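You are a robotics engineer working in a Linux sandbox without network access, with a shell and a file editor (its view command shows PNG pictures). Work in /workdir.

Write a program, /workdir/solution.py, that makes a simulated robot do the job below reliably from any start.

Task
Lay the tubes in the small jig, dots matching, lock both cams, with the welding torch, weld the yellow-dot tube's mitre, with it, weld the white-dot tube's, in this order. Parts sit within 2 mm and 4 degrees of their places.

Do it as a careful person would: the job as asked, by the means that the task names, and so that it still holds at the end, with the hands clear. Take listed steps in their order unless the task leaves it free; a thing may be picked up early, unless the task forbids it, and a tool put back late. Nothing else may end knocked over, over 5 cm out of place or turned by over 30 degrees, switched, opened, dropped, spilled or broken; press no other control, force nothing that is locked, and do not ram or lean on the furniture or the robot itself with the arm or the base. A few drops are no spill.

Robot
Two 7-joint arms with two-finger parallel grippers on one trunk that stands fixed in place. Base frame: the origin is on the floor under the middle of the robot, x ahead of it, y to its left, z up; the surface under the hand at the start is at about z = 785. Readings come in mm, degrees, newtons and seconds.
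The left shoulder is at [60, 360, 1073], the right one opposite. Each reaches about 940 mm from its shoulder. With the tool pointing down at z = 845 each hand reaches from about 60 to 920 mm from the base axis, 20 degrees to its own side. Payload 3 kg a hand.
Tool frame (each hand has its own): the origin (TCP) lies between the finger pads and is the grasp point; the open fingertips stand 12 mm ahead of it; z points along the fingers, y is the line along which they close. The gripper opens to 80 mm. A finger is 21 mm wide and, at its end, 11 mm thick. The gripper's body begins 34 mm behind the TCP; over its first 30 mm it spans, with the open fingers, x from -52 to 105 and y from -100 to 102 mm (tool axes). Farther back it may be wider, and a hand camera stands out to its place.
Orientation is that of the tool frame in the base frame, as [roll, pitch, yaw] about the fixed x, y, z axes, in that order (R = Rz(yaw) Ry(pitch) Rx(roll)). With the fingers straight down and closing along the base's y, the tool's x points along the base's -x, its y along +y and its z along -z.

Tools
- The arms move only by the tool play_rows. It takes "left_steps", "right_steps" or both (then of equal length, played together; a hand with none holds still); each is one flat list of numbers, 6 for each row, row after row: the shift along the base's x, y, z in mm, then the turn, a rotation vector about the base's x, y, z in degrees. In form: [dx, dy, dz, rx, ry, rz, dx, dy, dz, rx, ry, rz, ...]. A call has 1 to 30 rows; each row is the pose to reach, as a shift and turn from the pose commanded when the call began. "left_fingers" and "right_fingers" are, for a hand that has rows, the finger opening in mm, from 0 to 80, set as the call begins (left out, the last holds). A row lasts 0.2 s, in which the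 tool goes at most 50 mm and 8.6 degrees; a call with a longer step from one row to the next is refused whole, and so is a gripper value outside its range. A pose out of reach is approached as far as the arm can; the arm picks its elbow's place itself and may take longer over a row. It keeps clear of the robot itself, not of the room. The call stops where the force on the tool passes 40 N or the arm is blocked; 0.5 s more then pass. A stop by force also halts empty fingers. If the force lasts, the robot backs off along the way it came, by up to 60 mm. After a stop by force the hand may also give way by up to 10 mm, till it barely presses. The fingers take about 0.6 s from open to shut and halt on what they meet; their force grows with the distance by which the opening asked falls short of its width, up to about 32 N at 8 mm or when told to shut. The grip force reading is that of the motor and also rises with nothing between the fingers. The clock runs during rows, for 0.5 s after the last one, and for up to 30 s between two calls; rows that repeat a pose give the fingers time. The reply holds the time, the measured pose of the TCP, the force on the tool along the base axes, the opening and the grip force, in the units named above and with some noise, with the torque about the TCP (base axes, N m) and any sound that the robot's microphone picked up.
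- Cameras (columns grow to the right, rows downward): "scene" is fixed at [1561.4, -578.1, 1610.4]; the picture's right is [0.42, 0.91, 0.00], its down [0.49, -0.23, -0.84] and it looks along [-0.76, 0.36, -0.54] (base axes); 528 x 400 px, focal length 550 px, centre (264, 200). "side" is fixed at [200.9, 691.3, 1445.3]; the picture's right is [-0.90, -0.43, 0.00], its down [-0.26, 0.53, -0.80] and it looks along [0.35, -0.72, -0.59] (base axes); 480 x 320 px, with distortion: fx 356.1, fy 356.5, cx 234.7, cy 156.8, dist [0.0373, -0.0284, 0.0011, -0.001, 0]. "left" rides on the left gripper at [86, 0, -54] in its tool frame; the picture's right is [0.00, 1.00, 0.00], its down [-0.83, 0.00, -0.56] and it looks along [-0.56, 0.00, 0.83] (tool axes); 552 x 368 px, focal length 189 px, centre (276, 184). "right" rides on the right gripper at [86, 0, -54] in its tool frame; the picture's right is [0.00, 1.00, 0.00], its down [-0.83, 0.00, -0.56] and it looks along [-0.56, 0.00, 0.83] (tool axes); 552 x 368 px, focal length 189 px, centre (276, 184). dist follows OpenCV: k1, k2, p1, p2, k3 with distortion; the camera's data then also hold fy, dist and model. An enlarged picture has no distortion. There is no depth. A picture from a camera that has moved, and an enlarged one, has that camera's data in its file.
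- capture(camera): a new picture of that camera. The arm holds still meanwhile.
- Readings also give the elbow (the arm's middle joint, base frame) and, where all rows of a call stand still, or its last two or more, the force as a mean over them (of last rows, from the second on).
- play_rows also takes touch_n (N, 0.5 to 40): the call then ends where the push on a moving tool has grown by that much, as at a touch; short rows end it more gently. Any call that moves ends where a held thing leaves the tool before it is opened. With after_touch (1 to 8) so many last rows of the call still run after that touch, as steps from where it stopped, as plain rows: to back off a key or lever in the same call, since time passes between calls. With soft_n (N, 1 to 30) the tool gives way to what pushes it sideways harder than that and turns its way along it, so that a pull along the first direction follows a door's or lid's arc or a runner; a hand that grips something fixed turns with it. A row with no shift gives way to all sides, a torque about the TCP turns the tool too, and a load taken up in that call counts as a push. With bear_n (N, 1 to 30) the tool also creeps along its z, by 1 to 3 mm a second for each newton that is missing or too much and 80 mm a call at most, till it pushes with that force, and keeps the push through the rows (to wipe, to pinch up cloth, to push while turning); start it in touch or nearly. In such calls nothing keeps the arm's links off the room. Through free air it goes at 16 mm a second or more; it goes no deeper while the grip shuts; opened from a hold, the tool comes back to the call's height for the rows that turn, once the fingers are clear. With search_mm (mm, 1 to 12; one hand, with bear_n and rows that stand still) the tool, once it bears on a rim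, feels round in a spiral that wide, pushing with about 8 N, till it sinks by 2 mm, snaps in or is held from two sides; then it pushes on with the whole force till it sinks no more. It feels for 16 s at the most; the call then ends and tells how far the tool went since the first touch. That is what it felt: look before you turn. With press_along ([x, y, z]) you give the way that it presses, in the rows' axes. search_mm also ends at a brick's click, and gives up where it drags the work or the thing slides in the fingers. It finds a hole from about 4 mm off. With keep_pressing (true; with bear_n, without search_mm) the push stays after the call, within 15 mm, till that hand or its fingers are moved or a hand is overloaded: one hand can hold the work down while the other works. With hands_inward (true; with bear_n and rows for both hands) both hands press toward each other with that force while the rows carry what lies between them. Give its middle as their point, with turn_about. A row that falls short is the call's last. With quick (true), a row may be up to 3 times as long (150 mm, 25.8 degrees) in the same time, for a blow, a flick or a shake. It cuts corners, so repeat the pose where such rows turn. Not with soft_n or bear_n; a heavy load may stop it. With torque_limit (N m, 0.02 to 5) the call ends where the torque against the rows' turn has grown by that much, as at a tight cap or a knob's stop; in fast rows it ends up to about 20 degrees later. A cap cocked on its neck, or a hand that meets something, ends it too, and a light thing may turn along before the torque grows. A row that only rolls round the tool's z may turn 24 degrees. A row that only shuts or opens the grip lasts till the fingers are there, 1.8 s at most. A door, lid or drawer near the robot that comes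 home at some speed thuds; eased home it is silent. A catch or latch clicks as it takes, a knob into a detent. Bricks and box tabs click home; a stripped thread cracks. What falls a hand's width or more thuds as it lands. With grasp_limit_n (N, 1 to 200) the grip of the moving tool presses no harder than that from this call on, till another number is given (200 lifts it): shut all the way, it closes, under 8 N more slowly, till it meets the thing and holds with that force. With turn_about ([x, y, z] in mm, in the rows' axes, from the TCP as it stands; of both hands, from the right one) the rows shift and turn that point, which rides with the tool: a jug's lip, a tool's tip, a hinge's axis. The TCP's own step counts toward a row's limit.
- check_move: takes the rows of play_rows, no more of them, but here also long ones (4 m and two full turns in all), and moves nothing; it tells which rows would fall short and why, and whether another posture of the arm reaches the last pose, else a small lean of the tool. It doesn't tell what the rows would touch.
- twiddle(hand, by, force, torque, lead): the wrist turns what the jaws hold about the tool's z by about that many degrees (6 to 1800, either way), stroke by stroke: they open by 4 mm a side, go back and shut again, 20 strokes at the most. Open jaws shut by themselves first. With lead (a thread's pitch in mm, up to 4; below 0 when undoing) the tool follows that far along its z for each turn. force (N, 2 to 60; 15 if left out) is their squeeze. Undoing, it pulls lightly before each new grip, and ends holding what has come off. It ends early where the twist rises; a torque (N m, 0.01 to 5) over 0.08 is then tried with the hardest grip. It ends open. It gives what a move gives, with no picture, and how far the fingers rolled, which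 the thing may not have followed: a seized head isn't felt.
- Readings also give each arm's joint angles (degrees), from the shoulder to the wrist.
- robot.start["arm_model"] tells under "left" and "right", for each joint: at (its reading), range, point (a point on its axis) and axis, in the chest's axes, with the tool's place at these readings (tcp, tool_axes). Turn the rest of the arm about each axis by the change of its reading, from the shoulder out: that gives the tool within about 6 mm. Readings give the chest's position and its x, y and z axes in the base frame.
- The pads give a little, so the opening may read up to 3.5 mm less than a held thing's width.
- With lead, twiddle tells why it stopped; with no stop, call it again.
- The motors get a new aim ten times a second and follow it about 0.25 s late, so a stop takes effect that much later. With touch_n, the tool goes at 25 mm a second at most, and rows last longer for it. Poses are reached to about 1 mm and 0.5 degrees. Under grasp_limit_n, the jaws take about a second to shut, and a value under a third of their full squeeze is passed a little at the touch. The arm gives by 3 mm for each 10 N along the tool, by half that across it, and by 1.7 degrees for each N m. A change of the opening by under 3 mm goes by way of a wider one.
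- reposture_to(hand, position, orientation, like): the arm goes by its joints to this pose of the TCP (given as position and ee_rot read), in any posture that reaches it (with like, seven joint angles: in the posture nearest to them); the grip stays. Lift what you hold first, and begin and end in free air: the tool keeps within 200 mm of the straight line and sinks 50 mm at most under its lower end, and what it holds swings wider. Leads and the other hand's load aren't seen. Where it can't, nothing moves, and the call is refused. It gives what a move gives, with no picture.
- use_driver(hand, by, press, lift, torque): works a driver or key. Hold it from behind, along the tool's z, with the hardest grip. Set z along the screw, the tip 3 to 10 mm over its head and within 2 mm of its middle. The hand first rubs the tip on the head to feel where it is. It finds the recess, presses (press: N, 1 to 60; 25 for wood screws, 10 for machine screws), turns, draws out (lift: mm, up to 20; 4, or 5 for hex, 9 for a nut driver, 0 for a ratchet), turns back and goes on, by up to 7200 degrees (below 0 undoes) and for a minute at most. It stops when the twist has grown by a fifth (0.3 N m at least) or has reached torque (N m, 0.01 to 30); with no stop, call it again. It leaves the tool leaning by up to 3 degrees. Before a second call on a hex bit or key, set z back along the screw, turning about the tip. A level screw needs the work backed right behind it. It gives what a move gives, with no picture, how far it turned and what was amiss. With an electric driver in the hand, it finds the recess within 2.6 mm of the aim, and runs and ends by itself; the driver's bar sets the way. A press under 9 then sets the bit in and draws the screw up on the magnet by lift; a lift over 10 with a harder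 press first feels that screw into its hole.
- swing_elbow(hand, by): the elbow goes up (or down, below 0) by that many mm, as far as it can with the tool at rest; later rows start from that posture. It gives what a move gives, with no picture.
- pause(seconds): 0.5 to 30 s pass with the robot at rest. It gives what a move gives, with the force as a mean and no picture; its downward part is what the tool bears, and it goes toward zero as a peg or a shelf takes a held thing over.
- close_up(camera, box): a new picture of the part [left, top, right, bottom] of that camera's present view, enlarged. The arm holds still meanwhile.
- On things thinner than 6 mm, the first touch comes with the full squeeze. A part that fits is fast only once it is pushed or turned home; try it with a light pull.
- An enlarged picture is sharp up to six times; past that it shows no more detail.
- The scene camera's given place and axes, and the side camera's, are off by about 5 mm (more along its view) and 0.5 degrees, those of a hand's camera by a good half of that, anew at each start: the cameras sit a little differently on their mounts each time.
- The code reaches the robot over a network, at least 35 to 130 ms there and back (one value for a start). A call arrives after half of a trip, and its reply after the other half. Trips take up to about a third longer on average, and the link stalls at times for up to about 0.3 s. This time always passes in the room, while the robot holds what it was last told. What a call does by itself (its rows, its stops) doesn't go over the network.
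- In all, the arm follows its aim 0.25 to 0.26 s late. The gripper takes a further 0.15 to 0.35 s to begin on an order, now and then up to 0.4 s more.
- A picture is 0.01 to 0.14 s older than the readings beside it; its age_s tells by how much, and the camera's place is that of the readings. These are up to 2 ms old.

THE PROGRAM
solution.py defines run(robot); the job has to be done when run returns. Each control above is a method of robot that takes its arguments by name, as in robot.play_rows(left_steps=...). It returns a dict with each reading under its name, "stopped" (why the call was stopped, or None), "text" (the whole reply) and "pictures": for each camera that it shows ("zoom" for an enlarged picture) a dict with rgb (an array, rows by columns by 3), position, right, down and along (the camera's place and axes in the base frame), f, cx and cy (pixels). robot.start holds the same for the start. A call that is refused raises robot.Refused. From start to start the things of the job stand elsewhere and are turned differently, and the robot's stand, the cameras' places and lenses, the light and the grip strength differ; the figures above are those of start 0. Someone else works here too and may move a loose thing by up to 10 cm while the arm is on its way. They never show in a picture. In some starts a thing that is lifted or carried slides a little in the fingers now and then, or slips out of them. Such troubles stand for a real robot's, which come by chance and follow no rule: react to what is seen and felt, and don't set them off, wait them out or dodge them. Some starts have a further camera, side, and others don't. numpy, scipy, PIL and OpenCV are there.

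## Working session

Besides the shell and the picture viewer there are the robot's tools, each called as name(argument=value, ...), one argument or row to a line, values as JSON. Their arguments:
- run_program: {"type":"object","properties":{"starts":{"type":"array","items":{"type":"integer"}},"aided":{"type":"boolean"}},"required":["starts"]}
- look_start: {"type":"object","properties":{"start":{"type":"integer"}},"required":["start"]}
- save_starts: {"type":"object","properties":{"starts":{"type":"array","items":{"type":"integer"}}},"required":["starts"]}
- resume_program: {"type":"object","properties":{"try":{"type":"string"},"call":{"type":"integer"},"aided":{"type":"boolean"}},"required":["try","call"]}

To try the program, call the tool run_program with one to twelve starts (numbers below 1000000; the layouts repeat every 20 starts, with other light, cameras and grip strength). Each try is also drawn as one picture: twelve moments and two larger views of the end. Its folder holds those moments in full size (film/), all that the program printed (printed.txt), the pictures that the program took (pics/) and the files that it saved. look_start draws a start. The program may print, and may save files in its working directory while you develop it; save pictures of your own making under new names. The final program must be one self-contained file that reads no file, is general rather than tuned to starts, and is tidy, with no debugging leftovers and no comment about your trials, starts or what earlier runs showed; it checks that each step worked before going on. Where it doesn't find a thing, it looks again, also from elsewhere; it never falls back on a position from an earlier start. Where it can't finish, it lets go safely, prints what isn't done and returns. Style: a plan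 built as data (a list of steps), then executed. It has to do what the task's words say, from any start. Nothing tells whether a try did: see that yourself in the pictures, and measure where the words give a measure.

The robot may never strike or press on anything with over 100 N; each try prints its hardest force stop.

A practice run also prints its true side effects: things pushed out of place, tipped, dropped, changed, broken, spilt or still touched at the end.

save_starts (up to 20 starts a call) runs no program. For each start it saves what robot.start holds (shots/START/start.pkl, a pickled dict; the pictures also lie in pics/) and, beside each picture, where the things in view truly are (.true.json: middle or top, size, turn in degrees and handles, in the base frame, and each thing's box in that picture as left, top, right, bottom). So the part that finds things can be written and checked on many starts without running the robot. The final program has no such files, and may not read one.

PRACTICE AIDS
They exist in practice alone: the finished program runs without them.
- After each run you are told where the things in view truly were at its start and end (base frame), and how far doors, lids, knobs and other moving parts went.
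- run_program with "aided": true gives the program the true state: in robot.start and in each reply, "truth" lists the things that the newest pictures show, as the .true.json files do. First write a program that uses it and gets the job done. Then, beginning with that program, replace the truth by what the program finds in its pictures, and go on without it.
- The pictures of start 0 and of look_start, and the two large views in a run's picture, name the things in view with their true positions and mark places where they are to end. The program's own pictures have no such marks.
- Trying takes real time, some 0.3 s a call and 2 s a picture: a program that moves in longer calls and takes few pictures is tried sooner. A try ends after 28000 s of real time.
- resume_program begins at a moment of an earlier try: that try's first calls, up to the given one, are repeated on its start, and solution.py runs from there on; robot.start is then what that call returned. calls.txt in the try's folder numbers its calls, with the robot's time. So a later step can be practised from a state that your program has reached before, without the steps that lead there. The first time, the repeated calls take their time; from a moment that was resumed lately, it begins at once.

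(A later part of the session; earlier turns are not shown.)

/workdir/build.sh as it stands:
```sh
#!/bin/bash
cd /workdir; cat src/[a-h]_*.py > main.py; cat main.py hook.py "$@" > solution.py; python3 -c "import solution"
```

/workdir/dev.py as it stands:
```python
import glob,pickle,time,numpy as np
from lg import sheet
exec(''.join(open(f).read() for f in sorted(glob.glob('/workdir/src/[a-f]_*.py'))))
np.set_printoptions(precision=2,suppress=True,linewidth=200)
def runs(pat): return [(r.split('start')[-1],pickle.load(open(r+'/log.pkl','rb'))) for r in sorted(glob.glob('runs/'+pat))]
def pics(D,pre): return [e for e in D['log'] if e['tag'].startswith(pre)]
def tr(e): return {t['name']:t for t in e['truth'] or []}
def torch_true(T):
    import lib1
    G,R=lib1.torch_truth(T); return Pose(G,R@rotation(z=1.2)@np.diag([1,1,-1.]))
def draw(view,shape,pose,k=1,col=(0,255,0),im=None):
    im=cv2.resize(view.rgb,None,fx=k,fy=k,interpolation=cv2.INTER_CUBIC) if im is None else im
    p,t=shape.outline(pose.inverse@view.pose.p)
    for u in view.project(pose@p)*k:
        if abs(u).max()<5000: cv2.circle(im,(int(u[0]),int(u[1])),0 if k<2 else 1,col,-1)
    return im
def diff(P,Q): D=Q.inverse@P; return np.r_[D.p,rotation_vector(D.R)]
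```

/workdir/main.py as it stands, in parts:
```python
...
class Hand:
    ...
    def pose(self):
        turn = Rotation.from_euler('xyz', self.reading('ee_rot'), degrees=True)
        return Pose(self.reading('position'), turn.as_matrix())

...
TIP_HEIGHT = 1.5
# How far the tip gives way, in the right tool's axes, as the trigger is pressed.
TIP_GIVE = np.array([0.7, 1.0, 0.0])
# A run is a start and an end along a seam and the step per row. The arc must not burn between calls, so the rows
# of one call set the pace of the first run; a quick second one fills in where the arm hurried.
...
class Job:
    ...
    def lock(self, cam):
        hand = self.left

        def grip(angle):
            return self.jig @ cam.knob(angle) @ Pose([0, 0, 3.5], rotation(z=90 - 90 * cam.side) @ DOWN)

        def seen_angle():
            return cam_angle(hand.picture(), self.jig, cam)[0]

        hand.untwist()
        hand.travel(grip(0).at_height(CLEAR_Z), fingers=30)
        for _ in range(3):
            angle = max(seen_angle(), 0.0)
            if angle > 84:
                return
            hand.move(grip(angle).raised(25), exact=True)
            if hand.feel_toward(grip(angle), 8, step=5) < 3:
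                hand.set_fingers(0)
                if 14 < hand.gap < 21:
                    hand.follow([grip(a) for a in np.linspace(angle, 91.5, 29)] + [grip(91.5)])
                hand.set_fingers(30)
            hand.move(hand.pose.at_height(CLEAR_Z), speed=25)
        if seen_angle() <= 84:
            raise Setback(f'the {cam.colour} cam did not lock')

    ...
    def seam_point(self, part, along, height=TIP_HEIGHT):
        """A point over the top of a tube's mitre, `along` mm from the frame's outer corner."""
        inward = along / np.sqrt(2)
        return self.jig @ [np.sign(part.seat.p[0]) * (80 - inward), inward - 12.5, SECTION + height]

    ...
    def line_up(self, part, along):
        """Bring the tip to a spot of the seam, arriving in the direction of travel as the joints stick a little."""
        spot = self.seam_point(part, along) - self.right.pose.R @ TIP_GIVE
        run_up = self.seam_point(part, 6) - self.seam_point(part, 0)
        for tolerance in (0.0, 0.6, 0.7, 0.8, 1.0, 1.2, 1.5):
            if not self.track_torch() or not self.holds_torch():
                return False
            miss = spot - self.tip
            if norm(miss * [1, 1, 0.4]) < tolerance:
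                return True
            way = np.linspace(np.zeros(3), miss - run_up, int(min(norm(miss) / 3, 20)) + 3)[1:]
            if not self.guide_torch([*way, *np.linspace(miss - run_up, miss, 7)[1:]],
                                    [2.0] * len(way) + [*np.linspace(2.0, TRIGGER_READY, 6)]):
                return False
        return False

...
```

```bash
cd /workdir; cat hook.py; cat t51.py; cat wv.py; cat t34.py t35.py; ls runs | tail -20
```

```text
# ======== development hooks ========
import pickle as _pk, sys as _sys, functools as _ft, time as _time
np.set_printoptions(precision=2,suppress=True,linewidth=200)
_STATES=[]; _LOG=[]; _ST={'stack':[]}
def _w(*a):
    with open('log.txt','a') as f: f.write(' '*len(_ST['stack'])+' '.join(_fmt(x) for x in a)+'\n')
def _fmt(x):
    if isinstance(x,Pose): return '<%s %s>'%(np.round(x.p,1),np.round(Rotation.from_matrix(x.R).as_euler('xyz',degrees=True),1))
    if isinstance(x,(tuple,list)): return '('+' '.join(_fmt(y) for y in x)+')'
    if isinstance(x,(float,np.floating)): return '%.2f'%x
    if isinstance(x,Part): return x.colour
    if isinstance(x,Cam): return x.colour+'cam'
    if isinstance(x,(View,Job,dict)): return '.'
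    return str(x)
class _Spy:
    def __init__(s,r): s.r=r; s.start=dict(r.start); s.Refused=r.Refused; s.n=0; s.last=r.start
    def __getattr__(s,k):
        def f(**a):
            s.n+=1
            _STATES.append((s.n-1,_freeze(_ST['job'])))
            try: r=getattr(s.r,k)(**a)
            except s.r.Refused as e: _w('REFUSED',k,str(e)); raise
            if k in('capture','close_up'):
                P=r['pictures'][a['camera'] if k=='capture' else 'zoom']; job=_ST['job']
                _LOG.append(dict(tag='/'.join(_ST['stack']),n=s.n,hand=a['camera'],pic=P,truth=r.get('truth'),mount=getattr(job,a['camera']).mount,jig=job.jig and (job.jig.p,job.jig.R),
                    left=(job.left.pose.p,job.left.pose.R),right=(job.right.pose.p,job.right.pose.R),held=job.torch_in_hand and (job.torch_in_hand.p,job.torch_in_hand.R)))
                _ST['T']={t['name']:t for t in r.get('truth') or []}
                _w('#%d pic %d'%(s.n,len(_LOG)-1),a['camera'])
                if _ST['stack'][-1:] and _ST['stack'][-1].startswith('survey'): _ST.setdefault('TT',{}).update(_ST['T'])
            else:
                s.last=r
                ex=[l for l in r['text'].split('\n') if not any(l.startswith(q) for q in('clock','left_','right_','chest','left joints','right joints','stops so'))]
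                if k!='pause' or ex:
                    hs=[h for h in('left','right') if h+'_steps' in a or a.get('hand')==h]
                    _w('#%d'%s.n,r['clock'],k[:4],*[(h[0],len(a.get(h+'_steps',[]))//6,r[h+'_position'],'F',r[h+'_wrist_force'],'T',np.array(r[h+'_ft_torque'])@Rotation.from_euler('xyz',r[h+'_ee_rot'],degrees=True).as_matrix(),'gap',r[h+'_finger_gap'],'q',[int(x) for x in r[h+'_joint angles']]) for h in hs],'!!' if ex else '',*ex)
            return r
        return f
def _trace(f,name):
    @_ft.wraps(f)
    def g(*a,**k):
        lab=name+''.join(':'+x.colour for x in a if isinstance(x,(Part,Cam)))
        _w('>',lab); _ST['stack'].append(lab)
        try: r=f(*a,**k)
        finally: _ST['stack'].pop()
        ex=_ST['job'].torch_in_hand if 'track' in name or 'tip' in name else None
        _w('<',lab,r,*(['tip in hand',ex@WIRE_TIP,ex] if ex else [])); return r
    return g
_SKIP={'creep_since','stance_turn','tool_for','guide_torch','tip','holds_part','holds_torch','torch_at','seam_point','trigger_pose','lifting_path','park','twist','room','other_parts'}
_orig={}
for _k,_v in list(vars(Job).items()):
    if callable(_v) and not _k.startswith('_') and _k not in _SKIP: _orig[_v]=_trace(_v,_k); setattr(Job,_k,_orig[_v])
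PLAN=[(t,_orig.get(f,f),*a) for t,f,*a in PLAN]
def _show(name):
    f=globals()[name]
    def g(*a,**k):
        r=f(*a,**k); _w('  =',name,r)
        if name in('search_fallen','search_part'):
            t=_ST.get('TT',{}).get({'red':'mitred bar'}.get(a[1].colour,a[1].name))
            if t and r: _w('   true',a[1].colour,'err',r.p-t['centre'],'tilt %.0f/%.0f'%(np.degrees(np.arccos(min(r.R[2,2],1))),t['tilt']),'q',match([Edges(v,1.2) for v in a[0]],a[1].shape,r))
            elif t and name=='search_fallen': _w('   true MISSED',t['centre'],t['tilt'])
        return r
    globals()[name]=g
for _k in('search_jig','calibrate','cable_across','search_part','search_fallen','sight_part','search_torch','cam_angle'): _show(_k)
Hand.mean_torque=_trace(Hand.mean_torque,'mean_torque')
_init=Job.__init__
def _init2(s,robot): _ST['job']=s; _init(s,robot)
Job.__init__=_init2
_run=run
def run(robot):
    t=_time.time()
    try: _run(_Spy(robot))
    finally: _pk.dump(dict(log=_LOG,states=_STATES),open('log.pkl','wb')); _w('real s',_time.time()-t)
def _thaw(v):
    if isinstance(v,tuple) and len(v)==2 and getattr(v[1],'shape',0)==(3,3): return Pose(*v)
    if isinstance(v,set): return {p for p in PARTS if p.colour in v}
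    if isinstance(v,dict): return {{p.colour:p for p in (BAR,YELLOW,WHITE)}.get(k,k):_thaw(x) for k,x in v.items()}
    return v
def _fr(v):
    if isinstance(v,Pose): return (v.p,v.R)
    if isinstance(v,set): return {k.colour for k in v}
    if isinstance(v,dict): return {getattr(k,'colour',k):_fr(x) for k,x in v.items()}
    return v
def _freeze(job):
    st={k:_fr(v) for k,v in vars(job).items() if k not in('rig','left','right') and not callable(v)}
    st['mounts']={h:getattr(job,h).mount for h in('left','right')}; return st
from dev import *
import sys,re
# tip error (along, across(+x side), z) before and after every weld run
rows=[]
for r in sorted(sum([glob.glob('runs/'+p) for p in sys.argv[1:]],[])):
    if not glob.glob(r+'/log.pkl'): continue
    D=pickle.load(open(r+'/log.pkl','rb')); L=D['log']; txt=open(r+'/log.txt').read().split('\n')
    for i,l in enumerate(txt):
        if not l.strip().startswith('> weld_run:'): continue
        n=int(re.match(r'#(\d+)',txt[i+1].strip()).group(1)); nr=int(re.search(r'\(r (\d+)',txt[i+1]).group(1)); sx=-1 if 'yellow' in l else 1
        a=[e for e in L if e['n']<n][-1]; b=[e for e in L if e['n']>n][0]
        J=Pose(*a['jig']); H=Pose(*a['held'])
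        def loc(P):
            t=J.inverse@(P@H@WIRE_TIP)-[sx*80,-12.5,25]; return np.array([(-sx*t[0]+t[1])*.7071,(t[0]+sx*t[1])*.7071,t[2]])
        A=Pose(*a['right']); 
        if 'line_up' in b['tag']:
            B=Pose(*b['right']); print(r[5:8],r.split('start')[1],l.strip()[11],nr,'start',loc(A),'end',loc(B),' hand shift err',B.p-A.p-J.R@np.array([-sx,1,0])*33.36*.7071,'turn',rotation_vector(B.R@A.R.T)); rows.append(np.r_[sx,loc(A),loc(B)])
    del D
rows=np.array(rows)
for sx in(-1,1): print(sx,rows[rows[:,0]==sx].mean(0),rows[rows[:,0]==sx].std(0))
import glob,re,sys
for r in sorted(glob.glob('runs/'+sys.argv[1])):
    out=[]; n=0
    for l in open(r+'/log.txt'):
        t=re.sub(r' +',' ',l.strip()); m=re.match(r'#(\d+)',t)
        if m: n=int(m.group(1))
        if t.startswith('> weld:'): out.append('\n  '+t[2:]+'#%d'%n)
        if not out: continue
        if t.startswith('< mean_torque'): out.append('Ty'+t.split('[')[1].split()[1])
        for k,a in [('hover','H'),('measure_tip','M'),('line_up','L'),('face_torch','F'),('weld_runs','W')]:
            if t.startswith('< '+k) and 'False' in t: out.append(a+'!%d'%n)
        if t.startswith('< measure_tip True'): out.append('M(tw %s)'%t.split('[')[-1].split()[1])
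        for k,a in [('square_torch','SQ'),('put_torch_back','BACK'),('pick_torch','PICK'),('weld_run','RUN')]:
            if t.startswith('> '+k) and not t.startswith('> weld_runs'): out.append(a+'%d'%n)
        if t.startswith('< bare_str'): out.append(t[t.index('('):])
        if 'weld_run' not in t and '!!' in t and 'click' not in t: out.append('['+t[t.index('!!')+3:][:50]+']')
    print(r[5:],*out)
from dev import *
import sys,os
C=pickle.load(open('beads.pkl','rb')) if os.path.exists('beads.pkl') else {}
for r in sorted(glob.glob('runs/'+sys.argv[1])):
    if not os.path.exists(r+'/log.pkl'): continue
    D=pickle.load(open(r+'/log.pkl','rb'))
    for e in D['log']:
        if 'bare_str' in e['tag'] or 'extra' in e['tag']:
            x='x'+e['tag'].split(':')[-1] if 'extra' in e['tag'] else ''
            C['%s/%s%s%d%s'%(r[6:8],r.split('start')[1],e['tag'][5],e['n'],x)]={k:e[k] for k in('pic','mount','jig','tag')}
    del D
pickle.dump(C,open('beads.pkl','wb')); print(len(C))
from dev import *
import sys,re
C=pickle.load(open('beads.pkl','rb')); k=float(sys.argv[2]); ims=[]
for key,e in C.items():
    if not re.search(sys.argv[1],key): continue
    v=View(e['pic'],e['mount']); J=Pose(*e['jig']); sx=-1 if 'yellow' in e['tag'] else 1
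    g=J@Pose([67.5*sx,0,25.5],rotation(z=90 if sx<0 else 180)@rotation(z=45))@plane_grid([0,0,0],7.5,22,k)
    im=v.sample(v.rgb,g).astype(np.float32); lo,hi=np.percentile(im,[1,99.5]); im=np.clip((im-lo)/(hi-lo)*255,0,255).astype(np.uint8); h,w=im.shape[:2]
    for a in np.r_[np.arange(0,36,5),35.36]:
        x=int(w/2+(17.68-a)/k); cv2.line(im,(x,h-8),(x,h),(0,255,0),1)
    cv2.putText(im,key,(2,14),0,.5,(0,255,0),2); ims.append(im)
sheet(ims,int(1650/ims[0].shape[1]),1)
045_start169
045_start170
046_start166
046_start172
046_start173
046_start181
046_start184
046_start189
047_start182
047_start185
047_start187
047_start191
047_start194
047_start199
048_start180
048_start188
048_start195
048_start196
048_start197
048_start198
```

```bash
cd /workdir; for r in runs/04[4-8]*; do echo -n "$r: "; grep -h "= cam_angle" $r/log.txt | sed 's/.*cam_angle (//; s/ .*//' | tr '\n' ' '; echo; done; ls runs/048_start198; cat src/f_jig.py
```

```text
runs/044_start160: 1.00 90.00 0.00 90.00 
runs/045_start161: 2.00 89.00 0.00 90.00 
runs/045_start163: 0.00 91.00 1.00 88.00 
runs/045_start169: 2.00 90.00 0.00 89.00 
runs/045_start170: 2.00 90.00 1.00 90.00 
runs/046_start166: 1.00 90.00 0.00 88.00 
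runs/046_start172: 2.00 89.00 0.00 90.00 
runs/046_start173: 1.00 89.00 0.00 90.00 
runs/046_start181: 1.00 89.00 0.00 90.00 
runs/046_start184: 1.00 90.00 0.00 90.00 
runs/046_start189: 2.00 90.00 0.00 90.00 
runs/047_start182: 1.00 91.00 0.00 89.00 
runs/047_start185: 0.00 91.00 0.00 90.00 
runs/047_start187: 1.00 90.00 0.00 88.00 
runs/047_start191: 1.00 90.00 -1.00 90.00 
runs/047_start194: 1.00 89.00 0.00 91.00 
runs/047_start199: 1.00 89.00 1.00 89.00 
runs/048_start180: 1.00 90.00 0.00 90.00 
runs/048_start188: 2.00 90.00 0.00 90.00 
runs/048_start195: 0.00 90.00 0.00 89.00 
runs/048_start196: 2.00 90.00 0.00 90.00 
runs/048_start197: 1.00 89.00 0.00 88.00 
runs/048_start198: 1.00 90.00 0.00 87.00 
calls.txt
film
film.png
log.pkl
log.txt
pics
printed.txt
solution.py


# ---------------------------------------------------------------- cams, cable and beads

class Cam:
    """A cam lever; its angle is 0 when open and 90 when locked."""

    def __init__(self, colour, side):
        self.colour, self.side = colour, side

    def knob(self, angle):
        """Pose of the knob's middle in the jig's frame."""
        lever = Pose([67.5 * self.side, 147.5, 34.5], rotation(z=-angle * self.side))
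        return lever @ Pose([-45.0 * self.side, 0, 0])


YELLOW_CAM, WHITE_CAM = Cam('yellow', -1), Cam('white', 1)


def cam_angle(view, jig, cam):
    """The lever's angle and how clearly its knob shows there."""
    angles, image = np.arange(-10.0, 105.0), tint(view.rgb, cam.colour)
    spokes = np.array([rotation(z=angle)[0] for angle in range(0, 360, 15)])
    tops = np.array([(jig @ cam.knob(angle)).p + [0, 0, 9.5] for angle in angles])[:, None]
    edges = Edges(view, 1.5)
    rim = edges.strengths(tops + 9 * spokes, np.cross(spokes, [0, 0, 1.0]) + 0 * tops).mean(1)
    paint = view.sample(image, tops + 6 * spokes).mean(1)
    clearness = rim * paint / max(paint.max(), 1.0)
    return angles[clearness.argmax()], clearness.max()


def cable_across(view, jig):
    """From 0 to 1: how clearly a long dark band of the cable's width lies over the jig's plate."""
    shade = cv2.GaussianBlur(np.log(view.rgb.astype(np.float32).mean(2) + 10), (0, 0), 0.7)
    clearest = 0.0
    for yaw in range(0, 180, 5):
        grid = jig @ Pose([0, 85, 30], rotation(z=yaw)) @ plane_grid([0, 0, 0], 190, 190, 1.5)
        patch = cv2.blur(view.sample(shade, grid), (1, 7))
        rise = np.roll(patch, -1, 1) - np.roll(patch, 1, 1)
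        sides = [cv2.dilate(np.roll(sign * rise, -5 * sign, 1), np.ones((1, 3))) for sign in (1, -1)]
        uneven = cv2.dilate(np.abs(np.roll(patch, -2, 0) - np.roll(patch, 2, 0)), np.ones((1, 5)))
        band = cv2.blur(np.clip((np.minimum(*sides) - 2 * uneven) / 0.15, 0, 1), (1, 50))
        local = jig.inverse @ grid
        on_plate = (np.abs(local[..., 0]) < 90) & (np.abs(local[..., 1] - 70) < 100)
        clearest = max(clearest, band[on_plate].max())
    return clearest


def bead_shows(view, seam):
    """For points a millimetre apart along a seam: whether both flanks of a full bead run beside each."""
    ahead = unit(seam[-1] - seam[0])
    aside = np.outer([-1, 1], np.arange(3.3, 5.6, 0.25))[..., None] * np.cross([0, 0, 1.0], ahead)
    points = seam[:, None, None] + aside
    flanks = Edges(view, 1.5).strengths(points, ahead + 0 * points).max(2)
    return cv2.morphologyEx(flanks, cv2.MORPH_CLOSE, np.ones((3, 1))).min(1) > 0.3
```

```bash
cd /workdir; grep -n -A22 "> lock:white" runs/048_start198/log.txt | cut -c1-260; cat runs/048_start198/printed.txt | head -30
```

```text
187:> lock:white
188- #112 196.60 play (l 18 (587.30 110.60 904.50) F (0.10 0.60 0.30) T [-0.01 -0.02 -0.01] gap 30.20 q (46 20 -21 119 10 42 17)) 
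189- #114 pic 23 left
190-   = cam_angle (0.00 0.42)
191- #115 198.90 play (l 3 (587.00 109.20 858.20) F (0.00 -0.20 -0.40) T [-0.03 -0.02  0.03] gap 30.20 q (45 25 -19 119 13 36 16)) 
192- #116 199.80 play (l 2 (587.20 109.00 859.30) F (0.10 -0.10 0.20) T [-0.04 -0.01  0.  ] gap 30.20 q (45 25 -19 119 13 36 16)) 
193- #117 200.80 play (l 2 (587.20 110.50 859.30) F (-0.50 0.00 0.90) T [-0.02 -0.04 -0.04] gap 30.20 q (45 25 -19 119 13 36 16)) 
194- #118 202.50 play (l 6 (588.00 108.00 833.50) F (0.50 -0.30 0.00) T [-0.02  0.01  0.01] gap 30.20 q (43 28 -17 119 15 34 14)) 
195- #119 204.30 play (l 4 (588.00 110.70 833.60) F (0.40 4.80 0.30) T [ 0.15  0.02 -0.11] gap 17.20 q (43 28 -17 119 15 34 14)) 
196- #120 210.80 play (l 30 (629.90 155.10 833.20) F (-8.90 8.40 2.10) T [-0.12  0.01  0.22] gap 17.20 q (22 29 -2 114 1 35 -73)) 
197- #121 213.20 play (l 4 (629.90 155.10 833.20) F (-0.40 -0.40 -0.30) T [0.   0.04 0.01] gap 30.20 q (21 29 -2 114 1 35 -73)) 
198- #122 215.00 play (l 6 (632.90 151.90 905.50) F (0.00 0.40 0.00) T [ 0.03  0.02 -0.02] gap 30.20 q (21 22 -2 113 0 43 -72)) 
199- #124 pic 24 left
200-   = cam_angle (87.00 0.63)
201-< lock:white None
202-> check_parts
203- > stray_parts
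204-  #125 218.10 play (l 7 (564.20 21.00 930.00) F (0.00 0.40 -0.90) T [-0.01 -0.02  0.  ] gap 30.20 q (16 17 15 122 34 31 -87)) 
205-  #127 pic 25 left
206-  > is_seated:red
207-     = sight_part <[565.1 -37.8 808.2] [0.  0.  1.2]>
208-  < is_seated:red True
209-  > is_seated:yellow
The job is done.
```

```bash
cd /workdir; for r in runs/04[5-8]*; do echo -n "${r:5}: "; awk '/> lock/{f=1} /< lock/{f=0} f&&/\(l 30 /{match($0,/\(l 30 .*T \[[^]]*\]/); printf "%s | ", substr($0,RSTART+6,RLENGTH-6)} f&&/click/{printf "CLICK "}' $r/log.txt; echo; done
```

```text
045_start161: (398.50 55.40 834.00) F (2.20 1.80 2.80) T [-0.17 -0.01 -0.07] | (532.60 53.80 833.30) F (-6.60 3.10 4.70) T [-0.03  0.03 -0.03] | 
045_start163: (597.50 5.50 831.90) F (0.80 -0.80 -0.20) T [-0.01  0.04  0.02] | (731.60 5.50 831.40) F (-3.80 0.20 -2.90) T [-0.09  0.04  0.06] | 
045_start169: (597.50 105.40 833.40) F (5.60 -1.00 -0.50) T [0.09 0.   0.15] | (732.40 104.80 832.90) F (-2.10 -2.30 0.60) T [-0.22  0.02  0.04] | 
045_start170: (598.10 155.00 834.00) F (4.60 1.70 1.10) T [ 0.04  0.06 -0.1 ] | (732.60 153.90 833.60) F (-5.80 -1.20 2.10) T [0.03 0.01 0.25] | 
046_start166: (597.40 4.10 832.80) F (1.20 -3.60 0.90) T [0.01 0.05 0.07] | (731.50 5.00 833.10) F (-5.90 3.90 2.50) T [-0.1  -0.03  0.16] | 
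046_start172: (447.70 55.00 833.00) F (3.60 -2.30 -0.10) T [-0.14 -0.    0.08] | (581.90 55.10 832.90) F (-3.90 2.50 1.70) T [-0.19 -0.02  0.07] | 
046_start173: (498.90 154.60 832.90) F (2.00 2.30 -0.70) T [-0.2   0.02 -0.11] | (632.60 154.70 833.30) F (-7.30 3.40 -0.40) T [-0.14 -0.07  0.2 ] | 
046_start181: (398.10 55.40 833.60) F (5.10 1.40 3.40) T [ 0.06  0.02 -0.18] | (532.50 53.70 832.60) F (-6.00 1.30 -0.50) T [ 0.12 -0.04  0.14] | 
046_start184: (597.40 105.00 832.40) F (5.40 0.40 0.60) T [-0.23  0.   -0.04] | (732.50 106.00 832.40) F (-4.60 6.00 1.90) T [-0.22 -0.07 -0.01] | 
046_start189: (597.50 105.90 833.20) F (3.70 2.70 0.00) T [-0.14 -0.    0.07] | (732.50 104.60 833.50) F (-9.70 4.70 1.30) T [-0.25 -0.    0.01] | 
047_start182: (447.80 4.90 833.30) F (4.80 -1.10 -1.40) T [-0.08  0.02 -0.19] | (581.50 5.20 832.20) F (-6.00 8.40 -2.90) T [-0.04 -0.04  0.21] | 
047_start185: (547.60 105.70 831.90) F (5.00 4.40 -0.30) T [ 0.11 -0.03  0.27] | (682.50 106.10 831.80) F (-9.80 3.10 -3.40) T [ 0.03 -0.06 -0.23] | 
047_start187: (497.50 55.10 833.30) F (2.30 0.90 -0.20) T [ 0.04 -0.09 -0.01] | (631.90 54.70 833.50) F (-4.10 1.50 0.50) T [-0.19 -0.04  0.09] | 
047_start191: (447.50 4.90 833.30) F (5.10 1.50 1.90) T [-0.12  0.08  0.11] | (582.50 5.20 832.90) F (-5.70 1.80 1.70) T [-0.08 -0.03 -0.17] | 
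047_start194: (497.40 4.10 831.90) F (7.40 -3.60 -0.20) T [-0.24  0.08  0.04] | (632.00 5.10 832.80) F (-1.60 -2.20 1.00) T [0.01 0.03 0.04] | 
047_start199: (549.10 155.30 833.00) F (4.30 3.50 -0.50) T [ 0.14 -0.01 -0.09] | (681.90 152.80 833.70) F (-5.90 -0.20 2.40) T [0.07 0.02 0.26] | 
048_start180: (548.40 55.70 832.60) F (1.60 3.10 -1.00) T [-0.13  0.04 -0.13] | (682.50 54.30 833.10) F (-7.40 1.10 3.10) T [-0.1  -0.01 -0.08] | 
048_start188: (498.20 54.20 833.00) F (5.60 -3.00 -0.80) T [-0.02  0.04 -0.17] | (632.70 53.80 832.70) F (-7.30 6.60 3.20) T [ 0.06 -0.03  0.09] | 
048_start195: (548.20 106.60 832.90) F (-0.10 6.80 0.20) T [-0.15  0.04  0.08] | (682.50 103.50 833.30) F (-8.30 5.50 4.30) T [-0.05 -0.07 -0.17] | 
048_start196: (497.50 154.60 834.50) F (7.40 -0.10 2.40) T [ 0.15 -0.01  0.2 ] | (632.30 155.80 832.20) F (-5.00 4.40 -2.30) T [-0.23 -0.01  0.11] | 
048_start197: (448.10 5.20 832.60) F (6.20 4.20 -0.20) T [ 0.2  -0.02 -0.14] | (581.90 5.30 832.80) F (-5.30 5.90 1.40) T [ 0.11 -0.02  0.17] | 
048_start198: (497.80 154.50 833.60) F (4.40 0.70 -0.80) T [ 0.2  -0.03 -0.09] | (629.90 155.10 833.20) F (-8.90 8.40 2.10) T [-0.12  0.01  0.22] | 
```

```bash
cd /workdir; cp -r src old/src_048; python3 - <<'E'
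p='src/h_job.py'; s=open(p).read()
s=s.replace("""# How far the tip gives way, in the right tool's axes, as the trigger is pressed.
TIP_GIVE = np.array([0.7, 1.0, 0.0])
""","")
s=s.replace("spot = self.seam_point(part, along) - self.right.pose.R @ TIP_GIVE","spot = self.seam_point(part, along)")
s=s.replace("""            if angle > 84:
                return""","""            if angle > 87:
                return""")
open(p,'w').write(s)
E
./build.sh; grep -n TIP_GIVE main.py; diff old/src_048/h_job.py src/h_job.py
```

```text
27,28d26
< # How far the tip gives way, in the right tool's axes, as the trigger is pressed.
< TIP_GIVE = np.array([0.7, 1.0, 0.0])
335c333
<             if angle > 84:
---
>             if angle > 87:
577c575
<         spot = self.seam_point(part, along) - self.right.pose.R @ TIP_GIVE
---
>         spot = self.seam_point(part, along)
```

run_program(
  starts=[209,217,201,215,219,204],
)

```text
start 209: the program ran to its end; ended at 502 s after 307 calls; force stops 0; side effects: none; picture: runs/049_start209/film.png
truly, at the start (base frame, mm): mitred bar middle [649.0, 206.0, 797.0], turned -90.0 degrees; yellow-dot tube middle [624.0, 283.0, 797.0], turned -11.0 degrees; white-dot tube middle [627.0, 400.0, 797.0], turned 8.0 degrees; welding torch middle [643.0, -355.0, 801.0], turned -5.0 degrees; yellow cam lever middle [610.0, 60.0, 811.0], turned to 90.0 degrees (shut 0.0, open 90.0); torch cable middle [717.0, -277.0, 824.0]; torch trigger middle [655.0, -336.0, 801.0], turned to -0.0 degrees (shut 0.0, open 8.0); white cam lever middle [720.0, 60.0, 811.0], turned to 90.0 degrees (shut 0.0, open 90.0); angle bracket middle [837.0, -50.0, 804.0], turned -90.0 degrees; fillet base plate middle [820.0, -50.0,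 787.0], turned -90.0 degrees
truly, at the end (base frame, mm): mitred bar middle [665.0, -88.0, 807.0], turned -90.0 degrees; yellow-dot tube middle [598.0, -30.0, 807.0], turned -90.0 degrees; white-dot tube middle [732.0, -30.0, 807.0], turned -90.0 degrees; welding torch middle [652.0, -358.0, 799.0], turned -1.0 degrees; gas nozzle middle [534.0, -478.0, 795.0], turned -1.0 degrees; torch trigger middle [662.0, -339.0, 800.0], turned to -0.0 degrees (shut 0.0, open 8.0); torch cable middle [679.0, -298.0, 818.0]; butt joint plate middle [814.0, 390.0, 787.0], turned -90.0 degrees; butt joint plate middle [866.0, 390.0, 787.0], turned -90.0 degrees; box section offcut middle [880.0, 592.0, 812.0], turned 0.0 degrees; yellow cam lever middle [598.0, 72.0, 811.0], turned to 0.0 degrees (shut 0.0, open 90.0)
truly, parts that move: yellow cam lever turns from 0 (shut) to 90 (open) degrees: 90 at the start, -0 to 90 on the way, 0 at the end; torch trigger turns from 0 (shut) to 8 (open) degrees: -0 at the start, -0 to 2.5 on the way, -0 at the end; white cam lever turns from 0 (shut) to 90 (open) degrees: 90 at the start, 1.3 to 90 on the way, 1.3 at the end; near clamp arm turns from 0 (shut) to 85 (open) degrees: 1.3 at the start, 1.3 to 1.3 on the way, 1.3 at the end; near clamp handle turns from 0 (shut) to 60 (open) degrees: -0 at the start, -0 to -0 on the way, -0 at the end; first ram pusher slides from 0 (shut) to 25 (open) mm: 21.7 at the start, 21.7 to 21.7 on the way, 21.7 at the end
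The job is done.

start 217: the program ran to its end; ended at 483 s after 283 calls; force stops 0; side effects: none; picture: runs/049_start217/film.png
truly, at the start (base frame, mm): mitred bar middle [505.0, 98.0, 797.0], turned -82.0 degrees; yellow-dot tube middle [491.0, 266.0, 797.0], turned 175.0 degrees; white-dot tube middle [581.0, 184.0, 797.0], turned -165.0 degrees; welding torch middle [487.0, -435.0, 801.0], turned -1.0 degrees; near clamp handle middle [901.0, -381.0, 950.0], turned to -0.0 degrees (shut 0.0, open 60.0); butt joint plate middle [664.0, 290.0, 787.0], turned -90.0 degrees; near frame rail middle [846.0, -108.0, 869.0], turned -90.0 degrees; angle bracket middle [687.0, -150.0, 804.0], turned -90.0 degrees; near clamp arm middle [869.0, -381.0, 900.0], turned to 1.3 degrees (shut 0.0, open 85.0); channel offcut middle [710.0, 56.0, 810.0], turned -92.0 degrees; fillet base plate middle [670.0, -150.0, 787.0], turned -90.0 degrees; butt joint plate middle [716.0, 290.0, 787.0], turned -90.0 degrees; white cam lever middle [570.0, -40.0, 811.0], turned to 90.0 degrees (shut 0.0, open 90.0); yellow cam lever middle [460.0, -40.0, 811.0], turned to 90.0 degrees (shut 0.0, open 90.0); channel offcut middle [710.0, -21.0, 810.0], turned -90.0 degrees; torch cable middle [851.0, -449.0, 859.0]
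truly, at the end (base frame, mm): mitred bar middle [515.0, -188.0, 807.0], turned -90.0 degrees; yellow-dot tube middle [448.0, -130.0, 807.0], turned -90.0 degrees; white-dot tube middle [582.0, -130.0, 807.0], turned -90.0 degrees; welding torch middle [492.0, -436.0, 802.0], turned 2.0 degrees; torch trigger middle [500.0, -416.0, 802.0], turned to -0.0 degrees (shut 0.0, open 8.0); box section offcut middle [730.0, 492.0, 812.0], turned 0.0 degrees; gas nozzle middle [383.0, -564.0, 801.0], turned 2.0 degrees; butt joint plate middle [664.0, 290.0, 787.0], turned -90.0 degrees; butt joint plate middle [716.0, 290.0, 787.0], turned -90.0 degrees; torch cable middle [840.0, -434.0, 858.0]; near clamp arm middle [869.0, -381.0, 900.0], turned to 1.3 degrees (shut 0.0, open 85.0); square tube middle [864.0, 462.0, 865.0], turned 0.0 degrees; near clamp handle middle [901.0, -381.0, 950.0], turned to -0.0 degrees (shut 0.0, open 60.0); first ram pusher middle [852.0, -566.0, 877.0], slid to 21.7 (shut 0.0, open 25.0); square tube middle [867.0, 483.0, 865.0], turned 0.0 degrees; square tube middle [870.0, 504.0, 865.0], turned 0.0 degrees
truly, parts that move: near clamp handle turns from 0 (shut) to 60 (open) degrees: -0 at the start, -0 to -0 on the way, -0 at the end; near clamp arm turns from 0 (shut) to 85 (open) degrees: 1.3 at the start, 1.3 to 1.3 on the way, 1.3 at the end; white cam lever turns from 0 (shut) to 90 (open) degrees: 90 at the start, -0 to 90 on the way, -0 at the end; yellow cam lever turns from 0 (shut) to 90 (open) degrees: 90 at the start, 1.7 to 90 on the way, 1.7 at the end; torch trigger turns from 0 (shut) to 8 (open) degrees: -0 at the start, -0 to 1.3 on the way, -0 at the end; first ram pusher slides from 0 (shut) to 25 (open) mm: 21.7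 at the start, 21.7 to 21.7 on the way, 21.7 at the end
The job is done.

start 201: the program ran to its end; ended at 516 s after 307 calls; force stops 0; side effects: none; picture: runs/049_start201/film.png
truly, at the start (base frame, mm): mitred bar middle [435.0, 112.0, 797.0], turned -89.0 degrees; yellow-dot tube middle [464.0, 188.0, 797.0], turned -10.0 degrees; white-dot tube middle [350.0, 308.0, 797.0], turned 63.0 degrees; welding torch middle [436.0, -430.0, 800.0], turned -3.0 degrees; butt joint plate middle [614.0, 340.0, 787.0], turned -90.0 degrees; butt joint plate middle [666.0, 340.0, 787.0], turned -90.0 degrees; torch cable middle [531.0, -333.0, 822.0]; channel offcut middle [660.0, 106.0, 810.0], turned -92.0 degrees; angle bracket middle [637.0, -100.0, 804.0], turned -90.0 degrees; near clamp handle middle [851.0, -331.0, 950.0], turned to -0.0 degrees (shut 0.0, open 60.0); channel offcut middle [660.0, 29.0, 810.0], turned -90.0 degrees; fillet base plate middle [620.0, -100.0, 787.0], turned -90.0 degrees; torch trigger middle [447.0, -410.0, 800.0], turned to -0.0 degrees (shut 0.0, open 8.0); white cam lever middle [520.0, 10.0, 811.0], turned to 90.0 degrees (shut 0.0, open 90.0); near clamp arm middle [819.0, -331.0, 900.0], turned to 1.3 degrees (shut 0.0, open 85.0); box section offcut middle [680.0, 542.0, 812.0], turned 0.0 degrees
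truly, at the end (base frame, mm): mitred bar middle [465.0, -138.0, 807.0], turned -90.0 degrees; yellow-dot tube middle [397.0, -80.0, 807.0], turned -90.0 degrees; white-dot tube middle [532.0, -80.0, 807.0], turned -90.0 degrees; welding torch middle [439.0, -433.0, 798.0], turned -2.0 degrees; torch cable middle [525.0, -344.0, 820.0]; torch trigger middle [450.0, -414.0, 800.0], turned to -0.0 degrees (shut 0.0, open 8.0); butt joint plate middle [614.0, 340.0, 787.0], turned -90.0 degrees; box section offcut middle [680.0, 542.0, 812.0], turned 0.0 degrees; butt joint plate middle [666.0, 340.0, 787.0], turned -90.0 degrees; first ram pusher middle [802.0, -516.0, 877.0], slid to 21.7 (shut 0.0, open 25.0); near clamp arm middle [819.0, -331.0, 900.0], turned to 1.3 degrees (shut 0.0, open 85.0); square tube middle [814.0, 511.0, 865.0], turned 0.0 degrees; near clamp handle middle [851.0, -331.0, 950.0], turned to -0.0 degrees (shut 0.0, open 60.0); square tube middle [817.0, 533.0, 865.0], turned 0.0 degrees; gas nozzle middle [319.0, -550.0, 796.0], turned -2.0 degrees; square tube middle [820.0, 554.0, 865.0], turned 0.0 degrees
truly, parts that move: near clamp handle turns from 0 (shut) to 60 (open) degrees: -0 at the start, -0 to -0 on the way, -0 at the end; torch trigger turns from 0 (shut) to 8 (open) degrees: -0 at the start, -0 to 1.8 on the way, -0 at the end; white cam lever turns from 0 (shut) to 90 (open) degrees: 90 at the start, 0.7 to 90 on the way, 0.7 at the end; near clamp arm turns from 0 (shut) to 85 (open) degrees: 1.3 at the start, 1.3 to 1.3 on the way, 1.3 at the end; yellow cam lever turns from 0 (shut) to 90 (open) degrees: 90 at the start, -0 to 90 on the way, -0 at the end; first ram pusher slides from 0 (shut) to 25 (open) mm: 21.7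 at the start, 21.7 to 21.7 on the way, 21.7 at the end
The job is done.

start 215: the program ran to its end; ended at 675 s after 405 calls; force stops 0; side effects: none; picture: runs/049_start215/film.png
truly, at the start (base frame, mm): mitred bar middle [540.0, 216.0, 797.0], turned 117.0 degrees; yellow-dot tube middle [632.0, 310.0, 797.0], turned -172.0 degrees; white-dot tube middle [550.0, 415.0, 797.0], turned -38.0 degrees; welding torch middle [585.0, -348.0, 801.0], turned 2.0 degrees; yellow cam lever middle [560.0, 60.0, 811.0], turned to 90.0 degrees (shut 0.0, open 90.0); white cam lever middle [670.0, 60.0, 811.0], turned to 90.0 degrees (shut 0.0, open 90.0); butt joint plate middle [764.0, 390.0, 787.0], turned -90.0 degrees; butt joint plate middle [816.0, 390.0, 787.0], turned -90.0 degrees; torch trigger middle [594.0, -328.0, 801.0], turned to -0.0 degrees (shut 0.0, open 8.0)
truly, at the end (base frame, mm): mitred bar middle [615.0, -88.0, 807.0], turned -90.0 degrees; yellow-dot tube middle [548.0, -30.0, 807.0], turned -90.0 degrees; white-dot tube middle [682.0, -30.0, 807.0], turned -90.0 degrees; welding torch middle [587.0, -351.0, 802.0], turned 5.0 degrees; gas nozzle middle [485.0, -485.0, 801.0], turned 5.0 degrees; torch trigger middle [594.0, -330.0, 802.0], turned to -0.0 degrees (shut 0.0, open 8.0); butt joint plate middle [764.0, 390.0, 787.0], turned -90.0 degrees; butt joint plate middle [816.0, 390.0, 787.0], turned -90.0 degrees; box section offcut middle [830.0, 592.0, 812.0], turned 0.0 degrees; tube offcut middle [838.0, -620.0, 800.0], turned -35.0 degrees; yellow cam lever middle [548.0, 72.0, 811.0], turned to 1.8 degrees (shut 0.0, open 90.0); first ram pusher middle [952.0, -466.0, 877.0], slid to 21.7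 (shut 0.0, open 25.0)
truly, parts that move: yellow cam lever turns from 0 (shut) to 90 (open) degrees: 90 at the start, 1.8 to 90 on the way, 1.8 at the end; white cam lever turns from 0 (shut) to 90 (open) degrees: 90 at the start, 1.3 to 90 on the way, 1.3 at the end; torch trigger turns from 0 (shut) to 8 (open) degrees: -0 at the start, -0 to 1.5 on the way, -0 at the end; near clamp arm turns from 0 (shut) to 85 (open) degrees: 1.3 at the start, 1.3 to 1.3 on the way, 1.3 at the end; near clamp handle turns from 0 (shut) to 60 (open) degrees: -0 at the start, -0 to -0 on the way, -0 at the end; first ram pusher slides from 0 (shut) to 25 (open) mm: 21.7 at the start, 21.7 to 21.7 on the way, 21.7 at the end
The job is done.

start 219: the program ran to its end; ended at 465 s after 251 calls; force stops 0; side effects: none; picture: runs/049_start219/film.png
truly, at the start (base frame, mm): mitred bar middle [626.0, 255.0, 797.0], turned -91.0 degrees; yellow-dot tube middle [621.0, 503.0, 797.0], turned 16.0 degrees; white-dot tube middle [631.0, 336.0, 797.0], turned -8.0 degrees; welding torch middle [586.0, -300.0, 801.0], turned -2.0 degrees; angle bracket middle [787.0, 0.0, 804.0], turned -90.0 degrees; fillet base plate middle [770.0, 0.0, 787.0], turned -90.0 degrees; torch trigger middle [596.0, -280.0, 801.0], turned to -0.0 degrees (shut 0.0, open 8.0); near clamp arm middle [969.0, -231.0, 900.0], turned to 1.3 degrees (shut 0.0, open 85.0); near clamp handle middle [1001.0, -231.0, 950.0], turned to -0.0 degrees (shut 0.0, open 60.0); white cam lever middle [670.0, 110.0, 811.0], turned to 90.0 degrees (shut 0.0, open 90.0); near frame rail middle [946.0, 42.0, 869.0], turned -90.0 degrees; yellow cam lever middle [560.0, 110.0, 811.0], turned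 to 90.0 degrees (shut 0.0, open 90.0); channel offcut middle [810.0, 129.0, 810.0], turned -90.0 degrees; torch cable middle [935.0, -300.0, 856.0]; channel offcut middle [810.0, 206.0, 810.0], turned -92.0 degrees
truly, at the end (base frame, mm): mitred bar middle [615.0, -37.0, 807.0], turned -90.0 degrees; yellow-dot tube middle [548.0, 20.0, 807.0], turned -90.0 degrees; white-dot tube middle [682.0, 20.0, 807.0], turned -90.0 degrees; welding torch middle [588.0, -300.0, 802.0], turned 0.0 degrees; gas nozzle middle [473.0, -423.0, 801.0], turned 0.0 degrees; torch trigger middle [597.0, -281.0, 802.0], turned to -0.0 degrees (shut 0.0, open 8.0); butt joint plate middle [764.0, 440.0, 787.0], turned -90.0 degrees; butt joint plate middle [816.0, 440.0, 787.0], turned -90.0 degrees; yellow cam lever middle [548.0, 122.0, 811.0], turned to 0.2 degrees (shut 0.0, open 90.0); tube offcut middle [838.0, -570.0, 800.0], turned -35.0 degrees; white cam lever middle [683.0, 122.0, 811.0], turned to -0.0 degrees (shut 0.0, open 90.0); wire speed dial middle [716.0, -824.0, 1004.0], turned to 120.0 degrees (shut 0.0, open 240.0); box section offcut middle [830.0, 642.0, 812.0], turned 0.0 degrees; channel offcut middle [810.0, 206.0, 810.0], turned -92.0 degrees; tube offcut middle [835.0, -640.0, 800.0], turned -25.0 degrees; wire feed button middle [702.0, -830.0, 938.0], slid to -0.0 (shut 0.0, open 3.0)
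truly, parts that move: torch trigger turns from 0 (shut) to 8 (open) degrees: -0 at the start, -0 to 1.1 on the way, -0 at the end; near clamp arm turns from 0 (shut) to 85 (open) degrees: 1.3 at the start, 1.3 to 1.3 on the way, 1.3 at the end; near clamp handle turns from 0 (shut) to 60 (open) degrees: -0 at the start, -0 to -0 on the way, -0 at the end; white cam lever turns from 0 (shut) to 90 (open) degrees: 90 at the start, -0 to 90 on the way, -0 at the end; yellow cam lever turns from 0 (shut) to 90 (open) degrees: 90 at the start, 0.2 to 90 on the way, 0.2 at the end; first ram pusher slides from 0 (shut) to 25 (open) mm: 21.7 at the start, 21.7 to 21.7 on the way, 21.7 at the end; wire speed dial turns from 0 (shut) to 240 (open) degrees: 120 at the start, 120 to 120 on the way, 120 at the end; wire feed button slides from 0 (shut) to 3 (open) mm: -0 at the start, -0 to -0 on the way, -0 at the end
The job is done.

start 204: the program ran to its end; ended at 1705 s after 1143 calls; force stops 0; side effects: none; picture: runs/049_start204/film.png
truly, at the start (base frame, mm): mitred bar middle [610.0, 421.0, 797.0], turned -41.0 degrees; yellow-dot tube middle [625.0, 266.0, 797.0], turned 2.0 degrees; white-dot tube middle [672.0, 313.0, 797.0], turned -2.0 degrees; welding torch middle [644.0, -360.0, 801.0], turned -6.0 degrees; yellow cam lever middle [610.0, 60.0, 811.0], turned to 90.0 degrees (shut 0.0, open 90.0); torch cable middle [710.0, -282.0, 824.0]; torch trigger middle [656.0, -341.0, 801.0], turned to -0.0 degrees (shut 0.0, open 8.0); white cam lever middle [720.0, 60.0, 811.0], turned to 90.0 degrees (shut 0.0, open 90.0)
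truly, at the end (base frame, mm): mitred bar middle [665.0, -87.0, 807.0], turned -90.0 degrees; yellow-dot tube middle [598.0, -30.0, 807.0], turned -90.0 degrees; white-dot tube middle [732.0, -30.0, 807.0], turned -90.0 degrees; welding torch middle [649.0, -361.0, 798.0], turned -5.0 degrees; gas nozzle middle [523.0, -471.0, 796.0], turned -5.0 degrees; torch trigger middle [660.0, -342.0, 800.0], turned to -0.0 degrees (shut 0.0, open 8.0); torch cable middle [730.0, -277.0, 821.0]; butt joint plate middle [814.0, 390.0, 787.0], turned -90.0 degrees; butt joint plate middle [866.0, 390.0, 787.0], turned -90.0 degrees; yellow cam lever middle [598.0, 72.0, 811.0], turned to 0.0 degrees (shut 0.0, open 90.0); box section offcut middle [880.0, 592.0, 812.0], turned 0.0 degrees
truly, parts that move: yellow cam lever turns from 0 (shut) to 90 (open) degrees: 90 at the start, -0 to 90 on the way, 0 at the end; torch trigger turns from 0 (shut) to 8 (open) degrees: -0 at the start, -0 to 3.3 on the way, -0 at the end; white cam lever turns from 0 (shut) to 90 (open) degrees: 90 at the start, -0 to 90 on the way, 0 at the end; near clamp arm turns from 0 (shut) to 85 (open) degrees: 1.3 at the start, 1.3 to 1.3 on the way, 1.3 at the end; near clamp handle turns from 0 (shut) to 60 (open) degrees: -0 at the start, -0 to -0 on the way, -0 at the end; first ram pusher slides from 0 (shut) to 25 (open) mm: 21.7 at the start, 21.7 to 21.7 on the way, 21.7 at the end
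The job is done.
```

```bash
cd /workdir; python3 wv.py '049*'; python3 t34.py '049*'; python3 t35.py '^49' 0.11
```

```text
049_start201 
  weld:yellow#155 Ty-0.07 Ty-0.05 M(tw 14.6) RUN203 RUN218 () 
  weld:white#228 Ty-0.05 Ty-0.06 M(tw 14.8) RUN279 RUN285 () BACK295
049_start204 
  weld:yellow#207 Ty0.16 Ty0.14 Ty0.14 Ty0.15 Ty0.15 Ty0.13 Ty0.13 Ty0.15 H!297 Ty0.13 Ty0.15 Ty0.15 Ty0.13 Ty0.14 Ty0.14 Ty0.14 Ty0.16 H!387 BACK387 [stopped in row 19 (right hand): the force on the t] PICK394 Ty0.09 SQ420 Ty0.05 SQ440 Ty0.08 SQ460 Ty0.07 SQ480 Ty0.05 SQ500 Ty0.05 SQ520 Ty0.08 SQ540 Ty0.06 H!559 Ty0.1 SQ573 Ty0.08 SQ593 Ty0.09 SQ613 Ty0.08 SQ633 Ty0.08 SQ653 Ty0.08 SQ673 Ty0.11 SQ693 Ty0.08 H!712 BACK712 PICK719 Ty0.1 Ty0.06 Ty0.08 M(tw -5.4) L!794 W!799 Ty0.07 SQ813 Ty0.09 SQ833 Ty0.05 SQ853 Ty0.03 SQ873 Ty0.1 SQ893 Ty0.11 SQ913 Ty0.1 SQ933 Ty0.12 H!952 BACK952 PICK959 Ty0. SQ986 Ty-0.02 Ty0.01 M(tw 3.8) RUN1034 RUN1043 () 
  weld:white#1053 Ty0.03 Ty0.03 Ty0.03 M(tw 3.8) RUN1109 RUN1121 () BACK1131 [stopped in row 19 (right hand): the force on the t]
049_start209 
  weld:yellow#139 Ty0.02 Ty0.02 Ty0.04 M(tw 14.7) RUN198 RUN210 () 
  weld:white#220 Ty0.08 Ty0.05 Ty0.06 M(tw 14.6) RUN279 RUN285 () BACK295 [stopped in row 19 (right hand): the force on the t]
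049_start215 
  weld:yellow#202 [right hand out of reach, approached as far as the ] Ty-0.03 M(tw 1.9) RUN234 RUN246 () 
  weld:white#256 Ty-0.01 Ty-0.02 Ty-0.04 M(tw 1.4) RUN309 L!312 ((4.50 6.30) (9.50 33.30)) Ty0. Ty-0.03 Ty-0.04 M(tw 1.9) RUN377 RUN383 () BACK393
049_start217 
  weld:yellow#142 Ty-0.03 M(tw 2.) RUN176 RUN185 () 
  weld:white#195 Ty0.01 Ty-0.03 M(tw 1.3) RUN249 RUN261 () BACK271
049_start219 
  weld:yellow#139 Ty-0.05 M(tw 1.5) RUN173 RUN179 () 
  weld:white#189 Ty-0.04 M(tw 1.5) RUN220 RUN229 () BACK239
124
```

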